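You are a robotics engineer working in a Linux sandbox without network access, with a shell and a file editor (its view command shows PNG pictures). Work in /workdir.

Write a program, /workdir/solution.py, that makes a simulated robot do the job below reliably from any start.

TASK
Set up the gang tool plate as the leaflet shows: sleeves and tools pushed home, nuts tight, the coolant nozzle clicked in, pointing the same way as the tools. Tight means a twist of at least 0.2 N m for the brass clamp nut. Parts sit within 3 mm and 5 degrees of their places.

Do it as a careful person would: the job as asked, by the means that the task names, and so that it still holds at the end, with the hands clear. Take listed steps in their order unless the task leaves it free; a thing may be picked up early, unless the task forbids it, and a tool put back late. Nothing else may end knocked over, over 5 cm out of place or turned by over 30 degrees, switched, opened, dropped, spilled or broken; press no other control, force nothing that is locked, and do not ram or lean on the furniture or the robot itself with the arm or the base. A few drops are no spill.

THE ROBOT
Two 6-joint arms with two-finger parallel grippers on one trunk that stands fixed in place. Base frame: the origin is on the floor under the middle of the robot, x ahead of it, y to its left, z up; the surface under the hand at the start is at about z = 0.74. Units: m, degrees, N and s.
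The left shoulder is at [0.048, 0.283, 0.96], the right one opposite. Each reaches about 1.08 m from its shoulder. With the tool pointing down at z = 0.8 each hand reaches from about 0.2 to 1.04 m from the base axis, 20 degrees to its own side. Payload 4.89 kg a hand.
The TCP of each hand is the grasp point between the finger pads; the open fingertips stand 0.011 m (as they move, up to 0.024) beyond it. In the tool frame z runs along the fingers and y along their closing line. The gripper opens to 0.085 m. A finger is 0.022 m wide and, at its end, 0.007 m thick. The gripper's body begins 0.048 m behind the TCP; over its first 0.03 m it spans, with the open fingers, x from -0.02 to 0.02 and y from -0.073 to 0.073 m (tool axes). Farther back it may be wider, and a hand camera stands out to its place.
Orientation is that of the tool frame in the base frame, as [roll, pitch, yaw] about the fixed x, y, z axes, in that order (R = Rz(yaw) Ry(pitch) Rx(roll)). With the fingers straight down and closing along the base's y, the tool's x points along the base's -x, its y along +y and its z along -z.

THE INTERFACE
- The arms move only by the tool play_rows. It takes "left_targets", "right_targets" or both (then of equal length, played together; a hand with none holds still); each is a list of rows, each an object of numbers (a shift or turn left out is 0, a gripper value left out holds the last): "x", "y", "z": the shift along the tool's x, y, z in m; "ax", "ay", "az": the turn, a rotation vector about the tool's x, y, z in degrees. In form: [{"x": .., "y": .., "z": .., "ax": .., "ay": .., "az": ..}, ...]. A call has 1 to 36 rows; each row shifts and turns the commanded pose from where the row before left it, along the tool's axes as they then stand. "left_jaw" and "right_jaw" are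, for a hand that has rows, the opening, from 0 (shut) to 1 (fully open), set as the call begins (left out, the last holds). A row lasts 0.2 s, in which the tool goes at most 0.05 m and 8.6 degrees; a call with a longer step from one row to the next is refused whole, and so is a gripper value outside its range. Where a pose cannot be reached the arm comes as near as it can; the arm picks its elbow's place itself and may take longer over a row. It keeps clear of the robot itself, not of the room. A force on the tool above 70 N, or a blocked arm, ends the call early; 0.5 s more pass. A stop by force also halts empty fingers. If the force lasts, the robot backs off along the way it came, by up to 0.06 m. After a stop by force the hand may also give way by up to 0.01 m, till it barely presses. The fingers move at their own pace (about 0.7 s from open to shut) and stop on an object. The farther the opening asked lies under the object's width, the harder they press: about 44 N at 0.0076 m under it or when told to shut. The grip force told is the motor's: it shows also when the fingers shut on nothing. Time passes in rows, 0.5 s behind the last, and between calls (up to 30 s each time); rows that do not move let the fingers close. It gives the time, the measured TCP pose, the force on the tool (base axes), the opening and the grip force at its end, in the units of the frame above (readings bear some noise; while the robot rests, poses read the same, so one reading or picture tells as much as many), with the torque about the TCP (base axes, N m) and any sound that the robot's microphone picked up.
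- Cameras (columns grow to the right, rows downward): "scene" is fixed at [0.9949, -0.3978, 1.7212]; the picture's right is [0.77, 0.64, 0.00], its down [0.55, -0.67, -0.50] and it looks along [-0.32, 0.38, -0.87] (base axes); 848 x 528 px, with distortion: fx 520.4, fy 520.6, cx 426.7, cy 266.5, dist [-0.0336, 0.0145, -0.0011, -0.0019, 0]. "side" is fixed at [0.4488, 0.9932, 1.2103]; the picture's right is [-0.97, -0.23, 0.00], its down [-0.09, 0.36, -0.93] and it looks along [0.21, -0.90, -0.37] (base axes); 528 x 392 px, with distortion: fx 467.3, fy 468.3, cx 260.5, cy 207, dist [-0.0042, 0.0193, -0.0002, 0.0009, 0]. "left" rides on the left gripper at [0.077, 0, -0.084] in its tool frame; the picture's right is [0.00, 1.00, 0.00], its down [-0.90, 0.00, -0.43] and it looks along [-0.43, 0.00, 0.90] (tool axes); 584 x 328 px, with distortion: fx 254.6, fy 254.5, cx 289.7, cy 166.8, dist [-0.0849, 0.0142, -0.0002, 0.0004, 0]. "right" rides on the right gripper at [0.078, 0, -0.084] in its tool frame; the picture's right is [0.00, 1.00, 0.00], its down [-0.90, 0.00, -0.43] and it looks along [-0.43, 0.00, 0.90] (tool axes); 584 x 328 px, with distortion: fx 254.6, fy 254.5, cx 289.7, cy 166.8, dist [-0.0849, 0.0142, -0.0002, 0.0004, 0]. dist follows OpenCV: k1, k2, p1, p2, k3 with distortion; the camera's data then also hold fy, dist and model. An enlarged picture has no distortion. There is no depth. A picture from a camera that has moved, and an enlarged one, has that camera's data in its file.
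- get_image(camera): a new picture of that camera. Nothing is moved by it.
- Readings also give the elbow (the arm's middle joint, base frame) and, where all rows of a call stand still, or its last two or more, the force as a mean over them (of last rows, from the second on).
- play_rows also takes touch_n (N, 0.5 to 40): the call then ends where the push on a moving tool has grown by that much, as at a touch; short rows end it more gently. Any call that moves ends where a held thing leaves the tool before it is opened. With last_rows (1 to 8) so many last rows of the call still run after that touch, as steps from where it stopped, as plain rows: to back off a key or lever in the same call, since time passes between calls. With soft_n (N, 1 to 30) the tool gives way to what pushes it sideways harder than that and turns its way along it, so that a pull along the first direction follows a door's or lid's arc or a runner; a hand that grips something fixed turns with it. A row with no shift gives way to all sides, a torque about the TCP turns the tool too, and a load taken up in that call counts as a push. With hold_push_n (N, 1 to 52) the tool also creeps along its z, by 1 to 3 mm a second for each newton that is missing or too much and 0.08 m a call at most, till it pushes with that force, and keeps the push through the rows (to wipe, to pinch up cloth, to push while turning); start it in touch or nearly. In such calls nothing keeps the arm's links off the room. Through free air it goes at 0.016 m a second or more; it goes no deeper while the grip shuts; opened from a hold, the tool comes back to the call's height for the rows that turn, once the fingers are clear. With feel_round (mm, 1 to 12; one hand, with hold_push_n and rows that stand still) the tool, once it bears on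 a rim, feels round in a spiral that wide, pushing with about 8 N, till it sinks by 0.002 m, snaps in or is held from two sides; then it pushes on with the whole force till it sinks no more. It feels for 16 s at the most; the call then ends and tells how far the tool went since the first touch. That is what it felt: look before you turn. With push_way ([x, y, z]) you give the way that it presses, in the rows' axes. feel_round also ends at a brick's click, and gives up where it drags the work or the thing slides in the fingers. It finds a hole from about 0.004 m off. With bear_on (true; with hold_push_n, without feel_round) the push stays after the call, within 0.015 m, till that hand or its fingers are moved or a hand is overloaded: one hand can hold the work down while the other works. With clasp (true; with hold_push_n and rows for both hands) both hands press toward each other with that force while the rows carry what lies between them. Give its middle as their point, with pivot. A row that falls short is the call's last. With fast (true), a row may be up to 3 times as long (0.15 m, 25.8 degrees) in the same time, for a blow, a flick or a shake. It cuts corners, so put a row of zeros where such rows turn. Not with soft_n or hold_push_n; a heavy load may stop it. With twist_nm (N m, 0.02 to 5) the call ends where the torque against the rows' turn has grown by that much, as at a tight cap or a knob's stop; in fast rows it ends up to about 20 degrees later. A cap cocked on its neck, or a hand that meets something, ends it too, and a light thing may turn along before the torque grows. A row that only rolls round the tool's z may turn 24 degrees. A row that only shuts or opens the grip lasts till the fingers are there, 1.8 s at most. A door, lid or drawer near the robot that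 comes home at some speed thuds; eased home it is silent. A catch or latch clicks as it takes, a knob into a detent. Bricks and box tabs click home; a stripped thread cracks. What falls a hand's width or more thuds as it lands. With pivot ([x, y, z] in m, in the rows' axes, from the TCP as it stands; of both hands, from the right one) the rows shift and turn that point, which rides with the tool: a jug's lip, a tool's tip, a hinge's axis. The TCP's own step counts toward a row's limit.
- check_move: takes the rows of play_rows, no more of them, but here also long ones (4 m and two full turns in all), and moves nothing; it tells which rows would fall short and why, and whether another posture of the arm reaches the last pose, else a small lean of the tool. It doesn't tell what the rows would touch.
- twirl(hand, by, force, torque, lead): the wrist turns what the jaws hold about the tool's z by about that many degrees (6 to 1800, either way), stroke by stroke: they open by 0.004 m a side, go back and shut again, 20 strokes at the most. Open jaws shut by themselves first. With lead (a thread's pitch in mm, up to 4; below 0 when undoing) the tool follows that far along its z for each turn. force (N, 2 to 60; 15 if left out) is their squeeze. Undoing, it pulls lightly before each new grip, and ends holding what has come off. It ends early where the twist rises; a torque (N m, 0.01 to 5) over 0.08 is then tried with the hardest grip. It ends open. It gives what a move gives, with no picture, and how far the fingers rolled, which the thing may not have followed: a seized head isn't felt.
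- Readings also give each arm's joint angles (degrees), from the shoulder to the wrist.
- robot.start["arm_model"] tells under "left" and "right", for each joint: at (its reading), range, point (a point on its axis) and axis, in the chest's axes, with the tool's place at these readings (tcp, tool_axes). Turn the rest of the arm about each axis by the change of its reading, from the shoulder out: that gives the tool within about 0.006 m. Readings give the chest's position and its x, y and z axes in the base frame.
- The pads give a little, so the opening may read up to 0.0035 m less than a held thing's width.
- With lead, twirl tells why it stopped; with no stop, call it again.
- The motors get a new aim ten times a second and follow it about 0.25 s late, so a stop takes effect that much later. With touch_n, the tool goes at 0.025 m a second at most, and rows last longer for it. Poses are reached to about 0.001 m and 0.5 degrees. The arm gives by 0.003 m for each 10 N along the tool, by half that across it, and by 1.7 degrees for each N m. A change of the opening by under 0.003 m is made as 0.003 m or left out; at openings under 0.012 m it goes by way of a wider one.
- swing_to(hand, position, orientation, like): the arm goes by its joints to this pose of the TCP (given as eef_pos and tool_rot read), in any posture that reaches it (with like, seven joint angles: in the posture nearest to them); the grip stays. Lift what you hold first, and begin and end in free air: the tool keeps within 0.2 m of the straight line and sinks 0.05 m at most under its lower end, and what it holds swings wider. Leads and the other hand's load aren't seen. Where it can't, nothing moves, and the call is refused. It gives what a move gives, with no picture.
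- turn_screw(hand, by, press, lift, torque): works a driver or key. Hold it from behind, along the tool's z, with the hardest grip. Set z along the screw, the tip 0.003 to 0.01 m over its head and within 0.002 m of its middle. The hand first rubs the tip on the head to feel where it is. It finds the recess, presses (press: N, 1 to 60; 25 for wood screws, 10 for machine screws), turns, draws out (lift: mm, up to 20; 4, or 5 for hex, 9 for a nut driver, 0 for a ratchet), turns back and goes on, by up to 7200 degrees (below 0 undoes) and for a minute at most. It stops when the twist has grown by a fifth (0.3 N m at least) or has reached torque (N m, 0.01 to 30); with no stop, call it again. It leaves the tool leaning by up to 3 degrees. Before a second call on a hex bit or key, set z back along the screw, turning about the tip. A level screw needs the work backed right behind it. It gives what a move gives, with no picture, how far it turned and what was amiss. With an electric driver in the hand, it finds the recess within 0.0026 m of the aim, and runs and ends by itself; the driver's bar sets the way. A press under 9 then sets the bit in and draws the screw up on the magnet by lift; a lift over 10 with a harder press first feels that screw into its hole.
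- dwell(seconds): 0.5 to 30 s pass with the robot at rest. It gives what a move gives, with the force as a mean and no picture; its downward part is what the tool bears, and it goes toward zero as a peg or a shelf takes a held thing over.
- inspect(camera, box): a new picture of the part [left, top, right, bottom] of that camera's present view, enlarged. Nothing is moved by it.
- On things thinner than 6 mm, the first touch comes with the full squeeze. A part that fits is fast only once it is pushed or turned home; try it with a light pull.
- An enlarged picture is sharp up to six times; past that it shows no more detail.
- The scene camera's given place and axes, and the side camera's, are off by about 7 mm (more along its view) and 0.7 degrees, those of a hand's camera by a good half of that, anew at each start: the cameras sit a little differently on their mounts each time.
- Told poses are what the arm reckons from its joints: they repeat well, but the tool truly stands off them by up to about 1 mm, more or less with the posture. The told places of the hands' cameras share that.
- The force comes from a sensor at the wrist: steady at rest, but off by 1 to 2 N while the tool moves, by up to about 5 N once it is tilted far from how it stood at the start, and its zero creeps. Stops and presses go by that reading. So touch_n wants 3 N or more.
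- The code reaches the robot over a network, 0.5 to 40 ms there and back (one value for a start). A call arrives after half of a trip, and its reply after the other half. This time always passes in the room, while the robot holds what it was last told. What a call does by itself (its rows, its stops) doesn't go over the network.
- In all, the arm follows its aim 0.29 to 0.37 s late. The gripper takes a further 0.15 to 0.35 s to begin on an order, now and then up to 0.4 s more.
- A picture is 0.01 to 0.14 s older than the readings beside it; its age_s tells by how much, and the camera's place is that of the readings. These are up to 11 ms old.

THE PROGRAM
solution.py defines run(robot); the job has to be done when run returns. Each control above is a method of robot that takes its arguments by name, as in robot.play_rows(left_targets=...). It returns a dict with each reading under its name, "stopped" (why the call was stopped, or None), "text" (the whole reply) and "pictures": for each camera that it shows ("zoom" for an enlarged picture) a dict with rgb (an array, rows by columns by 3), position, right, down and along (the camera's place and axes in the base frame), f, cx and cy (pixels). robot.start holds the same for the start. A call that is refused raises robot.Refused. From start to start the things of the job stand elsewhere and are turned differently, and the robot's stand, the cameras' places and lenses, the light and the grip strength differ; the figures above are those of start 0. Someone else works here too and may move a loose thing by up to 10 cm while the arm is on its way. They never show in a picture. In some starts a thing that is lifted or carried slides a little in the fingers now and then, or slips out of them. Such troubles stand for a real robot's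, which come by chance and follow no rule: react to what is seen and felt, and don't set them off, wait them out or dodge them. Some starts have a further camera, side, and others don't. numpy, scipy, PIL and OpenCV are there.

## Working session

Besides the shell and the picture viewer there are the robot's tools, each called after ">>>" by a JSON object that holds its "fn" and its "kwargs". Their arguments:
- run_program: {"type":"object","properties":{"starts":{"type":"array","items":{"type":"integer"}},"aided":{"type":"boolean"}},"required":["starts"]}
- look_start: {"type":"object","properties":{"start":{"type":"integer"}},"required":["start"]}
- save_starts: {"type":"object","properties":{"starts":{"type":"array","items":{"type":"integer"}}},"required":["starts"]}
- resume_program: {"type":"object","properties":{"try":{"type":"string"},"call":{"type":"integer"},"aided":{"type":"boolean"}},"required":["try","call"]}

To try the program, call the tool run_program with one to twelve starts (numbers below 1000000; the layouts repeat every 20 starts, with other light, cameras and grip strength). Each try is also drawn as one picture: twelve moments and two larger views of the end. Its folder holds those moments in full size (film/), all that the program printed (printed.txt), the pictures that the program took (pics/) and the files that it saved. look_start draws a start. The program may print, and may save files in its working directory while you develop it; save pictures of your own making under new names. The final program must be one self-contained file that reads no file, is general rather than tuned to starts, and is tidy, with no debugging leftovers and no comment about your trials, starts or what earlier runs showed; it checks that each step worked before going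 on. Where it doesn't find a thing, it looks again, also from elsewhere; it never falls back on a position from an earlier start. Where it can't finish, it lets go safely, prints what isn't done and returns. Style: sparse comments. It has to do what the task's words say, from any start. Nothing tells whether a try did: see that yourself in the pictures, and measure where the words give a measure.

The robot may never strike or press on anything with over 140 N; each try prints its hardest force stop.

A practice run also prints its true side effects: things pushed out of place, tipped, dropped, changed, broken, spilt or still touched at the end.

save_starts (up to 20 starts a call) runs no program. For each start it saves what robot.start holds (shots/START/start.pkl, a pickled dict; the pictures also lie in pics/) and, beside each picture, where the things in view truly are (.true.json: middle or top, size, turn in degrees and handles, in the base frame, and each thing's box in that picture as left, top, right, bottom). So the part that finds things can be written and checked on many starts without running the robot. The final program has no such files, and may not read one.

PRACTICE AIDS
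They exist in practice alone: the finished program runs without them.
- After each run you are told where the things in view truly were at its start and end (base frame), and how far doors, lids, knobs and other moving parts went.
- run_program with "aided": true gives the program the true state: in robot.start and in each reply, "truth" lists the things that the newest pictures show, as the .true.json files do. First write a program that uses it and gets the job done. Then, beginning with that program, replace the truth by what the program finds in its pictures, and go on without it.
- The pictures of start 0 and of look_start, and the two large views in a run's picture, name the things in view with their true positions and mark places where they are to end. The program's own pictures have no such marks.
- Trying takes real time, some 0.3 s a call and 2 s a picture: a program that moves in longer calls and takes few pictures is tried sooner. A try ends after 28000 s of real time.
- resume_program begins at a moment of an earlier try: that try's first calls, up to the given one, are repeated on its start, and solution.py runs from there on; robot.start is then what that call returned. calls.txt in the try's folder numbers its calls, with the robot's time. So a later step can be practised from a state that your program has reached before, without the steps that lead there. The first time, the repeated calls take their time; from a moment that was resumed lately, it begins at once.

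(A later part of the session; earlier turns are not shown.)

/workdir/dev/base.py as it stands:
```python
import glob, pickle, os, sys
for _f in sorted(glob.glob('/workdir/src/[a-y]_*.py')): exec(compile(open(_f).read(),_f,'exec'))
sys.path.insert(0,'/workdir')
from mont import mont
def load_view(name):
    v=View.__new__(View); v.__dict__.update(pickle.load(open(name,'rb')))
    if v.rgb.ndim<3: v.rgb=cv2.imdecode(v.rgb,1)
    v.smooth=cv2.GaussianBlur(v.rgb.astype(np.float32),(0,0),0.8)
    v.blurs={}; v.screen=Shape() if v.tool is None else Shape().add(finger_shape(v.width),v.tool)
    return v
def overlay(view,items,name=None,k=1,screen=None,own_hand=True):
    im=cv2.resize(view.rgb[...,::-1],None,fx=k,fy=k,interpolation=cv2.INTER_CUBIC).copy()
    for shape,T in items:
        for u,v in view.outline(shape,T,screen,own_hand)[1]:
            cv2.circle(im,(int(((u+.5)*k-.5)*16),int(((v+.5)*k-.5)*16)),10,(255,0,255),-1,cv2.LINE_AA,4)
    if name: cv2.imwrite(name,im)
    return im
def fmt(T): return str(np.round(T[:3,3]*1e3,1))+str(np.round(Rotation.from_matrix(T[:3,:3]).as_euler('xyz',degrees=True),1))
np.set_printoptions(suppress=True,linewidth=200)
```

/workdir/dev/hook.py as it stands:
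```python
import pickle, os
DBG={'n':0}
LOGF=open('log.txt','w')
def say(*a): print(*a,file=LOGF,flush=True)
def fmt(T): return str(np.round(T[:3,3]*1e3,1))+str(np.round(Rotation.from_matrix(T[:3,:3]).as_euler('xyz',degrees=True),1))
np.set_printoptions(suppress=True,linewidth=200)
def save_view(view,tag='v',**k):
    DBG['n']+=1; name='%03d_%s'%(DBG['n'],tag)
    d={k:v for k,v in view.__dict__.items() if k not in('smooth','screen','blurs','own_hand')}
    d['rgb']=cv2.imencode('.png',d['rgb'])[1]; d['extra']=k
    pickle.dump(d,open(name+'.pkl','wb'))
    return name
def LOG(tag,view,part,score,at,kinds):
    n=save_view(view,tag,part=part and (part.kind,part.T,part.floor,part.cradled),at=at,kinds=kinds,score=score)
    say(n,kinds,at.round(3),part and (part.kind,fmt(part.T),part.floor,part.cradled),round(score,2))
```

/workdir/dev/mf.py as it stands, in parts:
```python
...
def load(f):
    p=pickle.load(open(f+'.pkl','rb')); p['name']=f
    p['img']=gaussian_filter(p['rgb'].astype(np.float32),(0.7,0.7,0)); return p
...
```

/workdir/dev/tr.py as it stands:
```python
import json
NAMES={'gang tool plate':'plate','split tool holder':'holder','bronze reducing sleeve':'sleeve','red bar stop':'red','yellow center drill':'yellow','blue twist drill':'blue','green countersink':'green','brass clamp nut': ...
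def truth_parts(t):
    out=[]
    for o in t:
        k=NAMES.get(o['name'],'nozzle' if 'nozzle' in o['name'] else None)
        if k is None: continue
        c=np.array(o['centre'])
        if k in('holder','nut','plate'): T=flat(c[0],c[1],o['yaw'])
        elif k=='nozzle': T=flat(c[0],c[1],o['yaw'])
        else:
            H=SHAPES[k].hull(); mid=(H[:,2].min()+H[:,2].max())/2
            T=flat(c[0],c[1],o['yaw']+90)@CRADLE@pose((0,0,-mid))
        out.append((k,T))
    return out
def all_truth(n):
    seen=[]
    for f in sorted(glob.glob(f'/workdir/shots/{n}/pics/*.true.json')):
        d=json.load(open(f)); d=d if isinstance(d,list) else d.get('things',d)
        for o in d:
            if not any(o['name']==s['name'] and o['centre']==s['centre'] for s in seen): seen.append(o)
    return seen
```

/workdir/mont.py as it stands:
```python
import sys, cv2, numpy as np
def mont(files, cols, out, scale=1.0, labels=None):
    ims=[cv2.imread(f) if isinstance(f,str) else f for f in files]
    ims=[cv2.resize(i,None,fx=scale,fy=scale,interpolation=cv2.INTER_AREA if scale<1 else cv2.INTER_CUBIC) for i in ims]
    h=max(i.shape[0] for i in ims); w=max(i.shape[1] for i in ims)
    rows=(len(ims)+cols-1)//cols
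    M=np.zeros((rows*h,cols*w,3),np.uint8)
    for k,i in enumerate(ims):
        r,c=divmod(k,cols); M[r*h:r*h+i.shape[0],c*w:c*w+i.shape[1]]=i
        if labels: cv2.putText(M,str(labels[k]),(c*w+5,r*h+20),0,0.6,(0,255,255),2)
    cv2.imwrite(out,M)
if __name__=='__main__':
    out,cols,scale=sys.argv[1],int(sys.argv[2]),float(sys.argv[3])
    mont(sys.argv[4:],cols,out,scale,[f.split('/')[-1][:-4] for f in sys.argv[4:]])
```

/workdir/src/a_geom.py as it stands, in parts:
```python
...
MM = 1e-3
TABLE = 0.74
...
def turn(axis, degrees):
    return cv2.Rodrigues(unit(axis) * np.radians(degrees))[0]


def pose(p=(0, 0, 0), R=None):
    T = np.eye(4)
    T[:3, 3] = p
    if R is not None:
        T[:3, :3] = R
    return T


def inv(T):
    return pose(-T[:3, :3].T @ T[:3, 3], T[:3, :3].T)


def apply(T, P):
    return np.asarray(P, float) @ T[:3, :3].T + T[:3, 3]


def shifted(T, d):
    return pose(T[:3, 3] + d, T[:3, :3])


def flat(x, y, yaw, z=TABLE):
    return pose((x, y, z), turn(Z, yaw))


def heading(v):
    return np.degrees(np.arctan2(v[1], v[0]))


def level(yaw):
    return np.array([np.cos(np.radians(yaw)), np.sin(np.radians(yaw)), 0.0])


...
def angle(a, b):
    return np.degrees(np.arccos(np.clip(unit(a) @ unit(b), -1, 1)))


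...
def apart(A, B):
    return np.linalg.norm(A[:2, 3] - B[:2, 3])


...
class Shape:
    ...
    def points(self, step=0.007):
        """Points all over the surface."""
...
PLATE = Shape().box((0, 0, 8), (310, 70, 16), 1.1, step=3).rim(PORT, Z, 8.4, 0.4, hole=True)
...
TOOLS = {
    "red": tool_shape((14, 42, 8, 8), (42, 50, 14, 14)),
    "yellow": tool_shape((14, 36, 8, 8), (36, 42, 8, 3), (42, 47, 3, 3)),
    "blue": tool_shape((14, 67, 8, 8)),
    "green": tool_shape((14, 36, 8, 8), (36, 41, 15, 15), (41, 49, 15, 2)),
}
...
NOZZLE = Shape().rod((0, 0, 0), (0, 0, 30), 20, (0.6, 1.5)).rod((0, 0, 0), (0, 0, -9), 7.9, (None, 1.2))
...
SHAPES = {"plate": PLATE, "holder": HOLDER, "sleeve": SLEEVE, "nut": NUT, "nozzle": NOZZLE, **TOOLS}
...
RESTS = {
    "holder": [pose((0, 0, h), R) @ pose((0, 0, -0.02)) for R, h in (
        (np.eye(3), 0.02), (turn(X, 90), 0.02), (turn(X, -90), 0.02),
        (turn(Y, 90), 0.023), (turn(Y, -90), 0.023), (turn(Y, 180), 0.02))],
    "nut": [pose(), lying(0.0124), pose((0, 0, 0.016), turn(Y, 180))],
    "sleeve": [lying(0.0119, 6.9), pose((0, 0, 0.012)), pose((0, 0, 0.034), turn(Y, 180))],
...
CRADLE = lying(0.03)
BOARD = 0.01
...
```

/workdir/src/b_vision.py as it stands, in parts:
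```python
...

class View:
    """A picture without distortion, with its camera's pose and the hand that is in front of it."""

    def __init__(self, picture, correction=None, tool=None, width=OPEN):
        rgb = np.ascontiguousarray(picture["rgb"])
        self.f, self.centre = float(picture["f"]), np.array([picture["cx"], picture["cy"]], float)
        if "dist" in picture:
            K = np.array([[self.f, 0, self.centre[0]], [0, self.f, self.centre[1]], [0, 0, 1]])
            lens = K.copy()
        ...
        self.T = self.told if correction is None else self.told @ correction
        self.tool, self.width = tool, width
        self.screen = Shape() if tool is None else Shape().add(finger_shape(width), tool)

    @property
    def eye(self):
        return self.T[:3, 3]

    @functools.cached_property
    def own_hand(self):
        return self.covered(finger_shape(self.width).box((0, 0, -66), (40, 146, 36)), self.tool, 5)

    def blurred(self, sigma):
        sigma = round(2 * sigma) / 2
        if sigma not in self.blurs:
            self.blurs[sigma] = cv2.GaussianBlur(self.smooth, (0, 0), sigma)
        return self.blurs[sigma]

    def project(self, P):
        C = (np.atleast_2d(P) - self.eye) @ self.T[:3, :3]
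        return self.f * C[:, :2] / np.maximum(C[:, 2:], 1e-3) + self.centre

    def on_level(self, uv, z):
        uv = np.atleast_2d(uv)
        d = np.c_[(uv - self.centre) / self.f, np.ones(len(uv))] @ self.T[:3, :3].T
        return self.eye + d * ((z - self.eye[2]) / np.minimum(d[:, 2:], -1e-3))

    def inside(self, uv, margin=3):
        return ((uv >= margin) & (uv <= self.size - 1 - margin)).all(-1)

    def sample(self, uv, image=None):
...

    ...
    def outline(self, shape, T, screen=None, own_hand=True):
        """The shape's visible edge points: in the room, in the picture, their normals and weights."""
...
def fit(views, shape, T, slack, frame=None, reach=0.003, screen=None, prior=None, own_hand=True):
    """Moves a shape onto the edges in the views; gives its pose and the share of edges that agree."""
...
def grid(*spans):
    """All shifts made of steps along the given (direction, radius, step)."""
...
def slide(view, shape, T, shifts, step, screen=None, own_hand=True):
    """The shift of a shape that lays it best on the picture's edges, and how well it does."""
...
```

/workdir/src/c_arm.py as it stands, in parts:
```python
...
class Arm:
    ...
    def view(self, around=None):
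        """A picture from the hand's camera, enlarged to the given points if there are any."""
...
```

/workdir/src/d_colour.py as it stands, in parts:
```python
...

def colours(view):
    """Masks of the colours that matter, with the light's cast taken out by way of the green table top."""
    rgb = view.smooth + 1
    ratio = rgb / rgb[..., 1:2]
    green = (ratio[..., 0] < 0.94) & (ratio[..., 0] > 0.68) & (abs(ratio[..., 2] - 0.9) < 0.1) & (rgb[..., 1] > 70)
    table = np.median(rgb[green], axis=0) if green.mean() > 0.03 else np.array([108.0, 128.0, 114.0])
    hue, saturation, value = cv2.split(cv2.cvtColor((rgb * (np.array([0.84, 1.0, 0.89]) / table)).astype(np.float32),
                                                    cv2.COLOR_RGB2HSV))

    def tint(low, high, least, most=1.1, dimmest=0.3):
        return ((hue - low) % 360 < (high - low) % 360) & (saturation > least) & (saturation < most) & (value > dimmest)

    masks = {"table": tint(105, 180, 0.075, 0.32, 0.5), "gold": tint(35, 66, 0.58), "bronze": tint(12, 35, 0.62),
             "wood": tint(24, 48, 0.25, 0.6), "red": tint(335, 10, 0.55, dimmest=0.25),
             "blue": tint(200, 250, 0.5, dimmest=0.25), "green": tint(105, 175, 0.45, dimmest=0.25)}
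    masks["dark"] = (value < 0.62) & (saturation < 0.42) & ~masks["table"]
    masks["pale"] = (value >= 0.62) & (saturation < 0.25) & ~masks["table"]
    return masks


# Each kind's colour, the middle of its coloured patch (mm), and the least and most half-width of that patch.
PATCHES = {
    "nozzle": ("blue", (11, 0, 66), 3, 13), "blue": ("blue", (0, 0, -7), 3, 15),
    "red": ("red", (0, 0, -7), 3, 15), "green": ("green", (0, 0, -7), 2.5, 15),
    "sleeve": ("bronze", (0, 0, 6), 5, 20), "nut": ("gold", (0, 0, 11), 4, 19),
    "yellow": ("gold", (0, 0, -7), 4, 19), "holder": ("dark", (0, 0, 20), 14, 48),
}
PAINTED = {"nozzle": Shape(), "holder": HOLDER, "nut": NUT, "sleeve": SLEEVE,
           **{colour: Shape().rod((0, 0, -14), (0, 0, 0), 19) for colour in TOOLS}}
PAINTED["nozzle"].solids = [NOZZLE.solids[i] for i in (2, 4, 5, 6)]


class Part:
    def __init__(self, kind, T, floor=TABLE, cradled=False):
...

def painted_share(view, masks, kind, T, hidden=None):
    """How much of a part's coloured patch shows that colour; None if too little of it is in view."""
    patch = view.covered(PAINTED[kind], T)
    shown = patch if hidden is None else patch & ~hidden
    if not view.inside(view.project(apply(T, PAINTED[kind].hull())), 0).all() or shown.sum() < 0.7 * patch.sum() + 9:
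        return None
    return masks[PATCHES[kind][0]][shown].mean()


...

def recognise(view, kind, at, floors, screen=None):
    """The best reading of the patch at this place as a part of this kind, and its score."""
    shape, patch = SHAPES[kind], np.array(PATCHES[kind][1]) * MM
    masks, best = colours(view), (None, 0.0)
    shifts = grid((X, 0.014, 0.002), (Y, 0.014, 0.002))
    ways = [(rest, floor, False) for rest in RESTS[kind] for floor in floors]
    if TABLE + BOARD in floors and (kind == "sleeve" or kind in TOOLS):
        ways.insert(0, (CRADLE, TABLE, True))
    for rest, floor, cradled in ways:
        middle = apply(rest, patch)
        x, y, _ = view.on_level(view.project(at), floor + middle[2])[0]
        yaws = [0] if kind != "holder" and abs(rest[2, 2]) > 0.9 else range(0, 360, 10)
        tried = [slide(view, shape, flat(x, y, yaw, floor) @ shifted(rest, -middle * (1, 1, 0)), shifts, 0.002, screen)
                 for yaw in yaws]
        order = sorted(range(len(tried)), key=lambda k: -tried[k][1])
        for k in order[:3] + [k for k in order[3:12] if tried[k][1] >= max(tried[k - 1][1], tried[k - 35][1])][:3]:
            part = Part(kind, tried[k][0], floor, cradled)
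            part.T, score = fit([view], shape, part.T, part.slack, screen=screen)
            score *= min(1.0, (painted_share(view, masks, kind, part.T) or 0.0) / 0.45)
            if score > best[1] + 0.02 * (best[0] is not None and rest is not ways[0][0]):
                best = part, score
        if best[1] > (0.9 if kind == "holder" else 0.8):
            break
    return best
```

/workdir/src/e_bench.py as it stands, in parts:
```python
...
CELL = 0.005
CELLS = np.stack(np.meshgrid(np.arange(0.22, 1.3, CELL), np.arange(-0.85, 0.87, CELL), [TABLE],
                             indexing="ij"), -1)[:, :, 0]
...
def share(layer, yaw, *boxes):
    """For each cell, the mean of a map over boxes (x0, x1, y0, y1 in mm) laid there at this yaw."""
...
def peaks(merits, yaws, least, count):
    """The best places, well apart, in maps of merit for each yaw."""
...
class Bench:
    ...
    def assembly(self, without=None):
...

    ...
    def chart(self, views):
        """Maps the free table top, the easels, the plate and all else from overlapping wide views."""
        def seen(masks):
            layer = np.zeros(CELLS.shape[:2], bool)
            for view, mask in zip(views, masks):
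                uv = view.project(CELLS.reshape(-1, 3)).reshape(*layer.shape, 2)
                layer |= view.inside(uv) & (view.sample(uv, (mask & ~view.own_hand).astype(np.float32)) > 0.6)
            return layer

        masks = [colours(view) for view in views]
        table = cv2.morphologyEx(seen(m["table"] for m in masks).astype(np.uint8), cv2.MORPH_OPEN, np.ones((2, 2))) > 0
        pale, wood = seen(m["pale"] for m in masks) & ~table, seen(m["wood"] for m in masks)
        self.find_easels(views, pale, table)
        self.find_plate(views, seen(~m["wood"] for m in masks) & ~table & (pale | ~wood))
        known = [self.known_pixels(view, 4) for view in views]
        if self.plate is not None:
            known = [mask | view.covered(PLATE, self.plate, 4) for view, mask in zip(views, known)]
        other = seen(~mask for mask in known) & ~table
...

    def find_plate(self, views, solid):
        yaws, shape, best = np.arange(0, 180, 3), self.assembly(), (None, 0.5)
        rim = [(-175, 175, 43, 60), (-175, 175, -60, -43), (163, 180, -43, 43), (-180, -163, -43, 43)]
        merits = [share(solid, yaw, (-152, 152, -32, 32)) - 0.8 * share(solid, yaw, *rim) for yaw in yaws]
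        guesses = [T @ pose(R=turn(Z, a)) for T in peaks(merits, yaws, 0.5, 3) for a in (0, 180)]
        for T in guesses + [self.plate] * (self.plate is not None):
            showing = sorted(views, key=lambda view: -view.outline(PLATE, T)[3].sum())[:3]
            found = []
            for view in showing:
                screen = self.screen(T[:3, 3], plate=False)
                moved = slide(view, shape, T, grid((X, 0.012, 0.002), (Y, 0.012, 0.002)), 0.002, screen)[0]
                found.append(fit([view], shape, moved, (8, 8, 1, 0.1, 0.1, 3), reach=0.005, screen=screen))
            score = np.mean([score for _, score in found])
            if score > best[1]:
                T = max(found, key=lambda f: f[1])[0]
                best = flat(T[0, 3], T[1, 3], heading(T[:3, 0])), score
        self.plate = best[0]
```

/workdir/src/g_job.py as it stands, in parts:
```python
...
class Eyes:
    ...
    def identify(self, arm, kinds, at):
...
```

```bash
cd /workdir && python - <<'EOF'
import re
s=open('src/d_colour.py').read()
s=s.replace('''# Each kind's colour, the middle of its coloured patch (mm), and the least and most half-width of that patch.
PATCHES = {
    "nozzle": ("blue", (11, 0, 66), 3, 13), "blue": ("blue", (0, 0, -7), 3, 15),
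    "red": ("red", (0, 0, -7), 3, 15), "green": ("green", (0, 0, -7), 2.5, 15),
    "sleeve": ("bronze", (0, 0, 6), 5, 20), "nut": ("gold", (0, 0, 11), 4, 19),
    "yellow": ("gold", (0, 0, -7), 4, 19), "holder": ("dark", (0, 0, 20), 14, 48),
}''','''# Each kind's coloured patch (mm): colour, middle, least and most half-width, how far the middle may be misjudged.
PATCHES = {
    "nozzle": ("blue", (11, 0, 66), 3, 13, 12), "blue": ("blue", (0, 0, -7), 3, 15, 4),
    "red": ("red", (0, 0, -7), 3, 15, 4), "green": ("green", (0, 0, -7), 2.5, 15, 4),
    "sleeve": ("bronze", (0, 0, 6), 5, 20, 10), "nut": ("gold", (0, 0, 11), 4, 19, 6),
    "yellow": ("gold", (0, 0, -7), 4, 19, 4), "holder": ("dark", (0, 0, 20), 14, 48, 12),
}''')
i=s.index('def recognise')
s=s[:i]+'''def filled_share(view, kind, T):
    """How much of a part's picture shows neither table nor wood."""
    uv = view.project(apply(T, CORES[kind]))
    return view.sample(uv, view.bare)[view.inside(uv, 0)].__rsub__(1).sum() / len(uv)


def recognise(view, kind, at, floors, screen=None):
    """The best reading of the patch near this place as a part of this kind, and its score."""
    colour, patch, _, size, play = PATCHES[kind]
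    shape, best = SHAPES[kind], (None, 0.0)
    uv, scale = view.project(at)[0], view.f * MM / np.linalg.norm(at - view.eye)
    near = cv2.circle(np.zeros(view.rgb.shape[:2], np.uint8), np.round(uv).astype(int).tolist(), int(14 * scale), 1, -1)
    uv = cv2.minMaxLoc(cv2.GaussianBlur(view.masks[colour].astype(np.float32), (0, 0), 0.4 * size * scale), near)[3]
    shifts = grid((X, play * MM, 0.002), (Y, play * MM, 0.002))
    ways = [(rest, floor, False) for rest in RESTS[kind] for floor in floors]
    if TABLE + BOARD in floors and (kind == "sleeve" or kind in TOOLS):
        ways.insert(0, (CRADLE, TABLE, True))
    for rest, floor, cradled in ways:
        middle = apply(rest, np.array(patch) * MM)
        x, y, _ = view.on_level(uv, floor + middle[2])[0]
        tried = []
        for yaw in [0] if kind != "holder" and abs(rest[2, 2]) > 0.9 else range(0, 360, 6):
            T, merit = slide(view, shape, flat(x, y, yaw, floor) @ shifted(rest, -middle * (1, 1, 0)), shifts, 0.002, screen)
            tried.append((T, merit * filled_share(view, kind, T)))
        tops = [tried[k] for k in range(len(tried)) if tried[k][1] >= max(tried[k - 1][1], tried[(k + 1) % len(tried)][1])]
        for T, _ in sorted(tops, key=lambda top: -top[1])[:6]:
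            part = Part(kind, T, floor, cradled)
            part.T, score = fit([view], shape, T, part.slack, screen=screen)
            score *= min(1.0, (painted_share(view, kind, part.T) or 0.0) / 0.45)
            score *= min(1.0, filled_share(view, kind, part.T) / 0.85) * (1.0 if rest is ways[0][0] else 0.88)
            if score > best[1]:
                best = part, score
        if best[1] > 0.85 or cradled and best[1] > 0.65:
            break
    return best
'''
s=s.replace('view.sample(uv, view.bare)[view.inside(uv, 0)].__rsub__(1).sum() / len(uv)','(1 - view.sample(uv, view.bare))[view.inside(uv, 0)].sum() / len(uv)')
s=s.replace('def painted_share(view, masks, kind, T, hidden=None):','def painted_share(view, kind, T, hidden=None):').replace('return masks[PATCHES[kind][0]][shown].mean()','return view.masks[PATCHES[kind][0]][shown].mean()')
s=s.replace('''PAINTED["nozzle"].solids = [NOZZLE.solids[i] for i in (2, 4, 5, 6)]
''','''PAINTED["nozzle"].solids = [NOZZLE.solids[i] for i in (2, 4, 5, 6)]
CORES = {kind: np.vstack([apply(F, grid((X, h[0] / 2, h[0] / 2), (Y, h[1] / 2, h[1] / 2), (Z, 0.7 * h[2], 0.003)))
                          for F, h, _ in shape.solids]) for kind, shape in SHAPES.items()}
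''')
# move colours() before View
i=s.index('def colours'); j=s.index("# Each kind's coloured patch")
col=s[i:j]; s=s[:i]+s[j:]
open('src/d_colour.py','w').write(s)
b=open('src/b_vision.py').read()
col=col.replace('def colours(view):','def colours(rgb):').replace('    rgb = view.smooth + 1\n','')
b=b.replace('class View:',col+'class View:')
b=b.replace('''    def blurred(self, sigma):''','''    @functools.cached_property
    def masks(self):
        return colours(self.smooth + 1)

    @functools.cached_property
    def bare(self):
        return (self.masks["table"] | self.masks["wood"]).astype(np.float32)

    def blurred(self, sigma):''')
open('src/b_vision.py','w').write(b)
e=open('src/e_bench.py').read()
e=e.replace('masks = [colours(view) for view in views]','masks = [view.masks for view in views]')
open('src/e_bench.py','w').write(e)
h=open('dev/hook.py').read().replace("('smooth','screen','blurs','own_hand')","('smooth','screen','blurs','own_hand','masks','bare')")
open('dev/hook.py','w').write(h)
EOF
cat > dev/t10.py <<'EOF'
exec(open('dev/base.py').read()); exec(open('dev/tr.py').read())
import time
for st in map(int,sys.argv[1:]):
    TP=truth_parts(all_truth(st)); out=[]; t0=time.time()
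    for f in sorted(glob.glob(f'runs/013_start{st}/*identify.pkl')):
        v=load_view(f); at=v.extra['at']; kinds=v.extra['kinds']
        around = v.project([at + 0.03 * level(a) for a in range(0, 360, 10)])
        floors = [floor for floor, colour in ((TABLE + BOARD, "wood"), (TABLE, "table")) if v.sample(around, v.masks[colour].astype(np.float32)).mean() > 0.2]
        p,s=max((recognise(v,k,at,floors or [TABLE]) for k in kinds),key=lambda x:x[1])
        if p is None: out.append(f'{f[-16:-13]}:none'); continue
        c=[(apart(T,p.T),T) for k,T in TP if k==p.kind]
        d,T=min(c,key=lambda x:x[0]) if c else (9,p.T)
        ang=angle(T[:3,0],p.T[:3,0]) if p.kind=='holder' else angle(T[:3,2],p.T[:3,2])
        ok=d<0.008 and ang<5 and abs(T[2,3]-p.T[2,3])<0.003
        out.append(f"{f[-16:-13]}:{p.kind[:3]} {s:.2f}"+('' if ok or p.kind=='nozzle' else f' BAD({d*1e3:.0f},{ang:.0f},{(p.T[2,3]-T[2,3])*1e3:.0f})'))
    print(st,round(time.time()-t0),'s',' | '.join(out))
EOF
(python dev/t10.py 1 3 10 & python dev/t10.py 13 15; wait)
```

```text
13 23 s 001:noz 0.80 | 002:nut 0.85 BAD(151,0,-0) | 003:nut 0.87 | 004:nut 0.85 | 005:nut 0.84 | 006:hol 0.75 | 007:hol 0.75 | 008:hol 0.63 | 009:hol 0.55 | 011:hol 0.70 | 014:sle 0.75 BAD(5,1,-8) | 015:sle 0.88 | 016:sle 0.85 | 018:gre 0.69 BAD(6,1,-10) | 019:sle 0.82 | 020:yel 0.75 | 022:blu 0.74 | 023:red 0.68 | 024:gre 0.74 | 025:nut 0.84 | 031:nut 0.88 | 032:yel 0.43 BAD(737,146,-20)
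15 12 s 001:noz 0.37 | 002:nut 0.93 | 003:nut 0.92 BAD(165,0,-0) | 004:nut 0.84 | 005:hol 0.92 | 006:hol 0.70 | 007:hol 0.89 | 011:gre 0.75 | 012:sle 0.78 | 013:sle 0.81 | 014:sle 0.84 | 015:yel 0.75 | 017:blu 0.78 | 018:red 0.66 | 019:sle 0.83 | 020:nut 0.83 BAD(165,0,-0) | 021:nut 0.87 | 023:nut 0.64 | 025:hol 0.33 BAD(913,90,23) | 027:hol 0.28 BAD(955,15,20) | 029:gre 0.82 | 030:yel 0.30 BAD(596,157,-20) | 033:nut 0.91
1 32 s 001:noz 0.91 | 002:nut 0.88 | 003:nut 0.82 | 004:nut 0.88 | 005:nut 0.92 BAD(129,0,-0) | 006:hol 0.90 | 007:hol 0.88 | 008:hol 0.97 | 009:hol 0.86 | 013:gre 0.76 | 014:sle 0.49 | 015:sle 0.64 | 016:yel 0.56 | 018:red 0.54 | 019:sle 0.78 | 020:sle 0.81 | 021:nut 0.82 BAD(128,0,-0) | 022:yel 0.58 BAD(17,176,0) | 024:blu 0.75 | 026:blu 0.76 | 027:red 0.85 | 028:gre 0.66 BAD(9,2,-10) | 029:nut 0.36 BAD(494,90,22) | 030:hol 0.35 BAD(857,90,23) | 032:blu 0.63 | 033:gre 0.75 | 034:yel 0.35 BAD(171,176,-10) | 035:yel 0.22 BAD(180,177,-0) | 036:yel 0.57 | 037:hol 0.30 BAD(886,110,20) | 039:blu 0.48 | 041:yel 0.20 BAD(178,176,0) | 043:nut 0.92 BAD(127,0,-0) | 045:nut 0.74 | 046:yel 0.32 BAD(185,2,-20)
3 11 s 001:noz 0.83 | 002:nut 0.93 | 003:nut 0.95 BAD(260,0,-0) | 004:nut 0.86 | 005:nut 0.77 | 006:hol 0.97 | 007:hol 0.94 | 009:hol 0.89 | 010:hol 0.94 | 013:sle 0.86 | 014:sle 0.86 | 015:yel 0.66 | 017:gre 0.77 | 018:sle 0.88 | 019:nut 0.38 BAD(76,90,12) | 020:yel 0.76 | 021:nut 0.89 | 023:noz 0.87 | 024:blu 0.75 | 025:red 0.76 | 026:gre 0.84 | 027:sle 0.88 | 028:nut 0.17 BAD(336,90,12) | 029:yel 0.42 BAD(373,109,-20) | 030:nut 0.94 BAD(261,0,-0) | 032:blu 0.76 | 033:red 0.66 | 037:nut 0.66 | 039:nut 0.84 | 041:noz 0.86
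10 13 s 001:noz 0.87 | 002:sle 0.92 | 003:nut 0.96 BAD(74,0,-0) | 004:nut 0.94 | 005:nut 0.94 | 006:nut 0.87 | 007:hol 0.81 | 008:hol 0.83 | 009:hol 0.90 | 013:gre 0.77 | 014:sle 0.84 | 015:sle 0.87 | 016:sle 0.86 | 017:yel 0.80 | 019:blu 0.70 | 020:red 0.79 | 022:blu 0.76 | 023:red 0.77 | 024:nut 0.19 BAD(347,90,22) | 025:hol 0.94 | 027:blu 0.76 | 028:yel 0.23 BAD(175,6,0) | 030:nut 0.34 BAD(900,90,12) | 032:nut 0.47 BAD(906,90,22) | 035:yel 0.40 BAD(690,165,-20) | 037:yel 0.27 BAD(170,1,0)
```

```bash
cd /workdir && python - <<'EOF'
s=open('src/d_colour.py').read()
s=s.replace("(1.0 if rest is ways[0][0] else 0.88)","(1.0 if rest is ways[0][0] else 0.82)").replace("cradled and best[1] > 0.65","cradled and best[1] > 0.62")
open('src/d_colour.py','w').write(s)
e=open('src/e_bench.py').read()
i=e.index('    def find_plate')
e=e[:i]+'''    def find_plate(self, views, solid):
        for T in self.easels:
            u, v, _ = np.moveaxis(apply(inv(T), CELLS), -1, 0)
            solid = solid & ~((u > 0) & (abs(v) < 0.24))
        yaws, best = np.arange(0, 180, 3), (None, 0.5)
        rim = [(-175, 175, 43, 60), (-175, 175, -60, -43), (163, 180, -43, 43), (-180, -163, -43, 43)]
        merits = [share(solid, yaw, (-152, 152, -32, 32)) - 0.6 * share(solid, yaw, *rim) for yaw in yaws]
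        guesses = [T @ pose(R=turn(Z, a)) for T in peaks(merits, yaws, 0.5, 3) for a in (0, 180)]
        for T in guesses + [self.plate] * (self.plate is not None):
            showing = sorted(views, key=lambda view: -view.outline(PLATE, T)[3].sum())[:3]
            found = [self.fit_plate(view, T, 0.03, 6) for view in showing]
            score = np.mean([score for _, score in found])
            if score > best[1]:
                best = max(found, key=lambda f: f[1])[0], score
        self.plate = best[0]

    def fit_plate(self, view, T, play, turns):
        """The plate's pose in a view, sought within play (m) and turns (degrees) of T, and its score."""
        shape, screen, step = self.assembly(), self.screen(T[:3, 3], plate=False), max(0.001, play / 15)
        shifts = grid((T[:3, 0], play, step), (T[:3, 1], 0.6 * play, step))
        tried = [slide(view, shape, T @ pose(R=turn(Z, yaw)), shifts, step, screen)
                 for yaw in np.arange(-turns, turns + 0.1, 1.0)]
        fits = [fit([view], shape, T, (5, 5, 1, 0.1, 0.1, 2), reach=2 * step, screen=screen)
                for T, _ in sorted(tried, key=lambda found: -found[1])[:3]]
        T, score = max(fits, key=lambda found: found[1])
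        return flat(T[0, 3], T[1, 3], heading(T[:3, 0])), score
'''
open('src/e_bench.py','w').write(e)
EOF
cat > dev/t11.py <<'EOF'
exec(open('dev/base.py').read()); exec(open('dev/tr.py').read())
def draw_map(b,k=2):
    im=np.where(b.free[...,None],(110,160,110),(60,60,60)).astype(np.uint8)
    im=cv2.resize(im,None,fx=k,fy=k,interpolation=cv2.INTER_NEAREST)
    def dots(P,c):
        ij=((P[:,:2]-CELLS[0,0,:2])/CELL*k+k/2).astype(int); ok=(ij>=0).all(1)&(ij<im.shape[:2]).all(1); im[ij[ok,0],ij[ok,1]]=c
    dots(b.fixed[b.fixed[:,3]==0],(0,0,200)); dots(b.fixed[b.fixed[:,3]>0],(255,200,200))
    for p in b.loose: dots(apply(p.T,p.shape.points(0.002)),(0,255,255))
    if b.plate is not None: dots(apply(b.plate,PLATE.points(0.002)),(255,255,255)); dots(apply(b.plate,np.array([[x,-.05,0] for x in np.arange(-.12,-.1,.001)])),(255,0,255))
    return im[::-1,::-1].copy()
if __name__=='__main__':
  ims=[]
  for st in (1,3,10,13,15):
    TP=truth_parts(all_truth(st)); b=Bench()
    b.loose=[Part(k,T,TABLE,k=='sleeve' or k in TOOLS) for k,T in TP if k not in('plate','nozzle')]+[Part(*p) for p in pickle.load(open(f'runs/013_start{st}/loose.pkl','rb')) if p[0] in('nozzle','nut') and p[1][2,3]<0.755]
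    V=[load_view(f) for f in sorted(glob.glob(f'runs/013_start{st}/*wide.pkl'))]
    b.chart(V); P=[T for k,T in TP if k=='plate'][0]
    print(st,b.plate is not None and fmt(inv(P)@b.plate),[fmt(T) for T in b.easels]); ims.append(draw_map(b))
  mont(ims,2,'v/a.png',1.0)
EOF
time python dev/t11.py
```

```text
1 [ 1.5 -0.5  0. ][0.  0.  0.5] ['[970.2 -24.  740. ][-0.   0.   5.9]', '[1029.8 -749.9  740. ][ 0.  -0.   5.5]']
3 [ 2.2 -1.9  0. ][ 0.   0.  -0.4] ['[974.9 -46.7 740. ][-0.  -0.  -3.3]', '[ 906.2 -785.6  740. ][ 0.  -0.  -5.1]']
10 [-0.2  3.2  0. ][ 0.   0.  -0.1] ['[974.8  37.7 740. ][0.  0.  3.7]', '[ 981.  -675.8  740. ][-0. -0.  1.]']
13 [3.8 1.8 0. ][ 0.   0.  -0.4] ['[1005.   106.5  740. ][-0.  -0.  -0.9]', '[ 961.2 -716.8  740. ][ 0.  -0.  -1.7]']
15 [ 2.9 -3.8  0. ][0.  0.  0.2] ['[983.9 145.1 740. ][-0.  -0.  -0.2]', '[ 973.4 -780.1  740. ][ 0.  0. -1.]']
real	0m32.118s
user	0m29.348s
sys	0m0.278s
```

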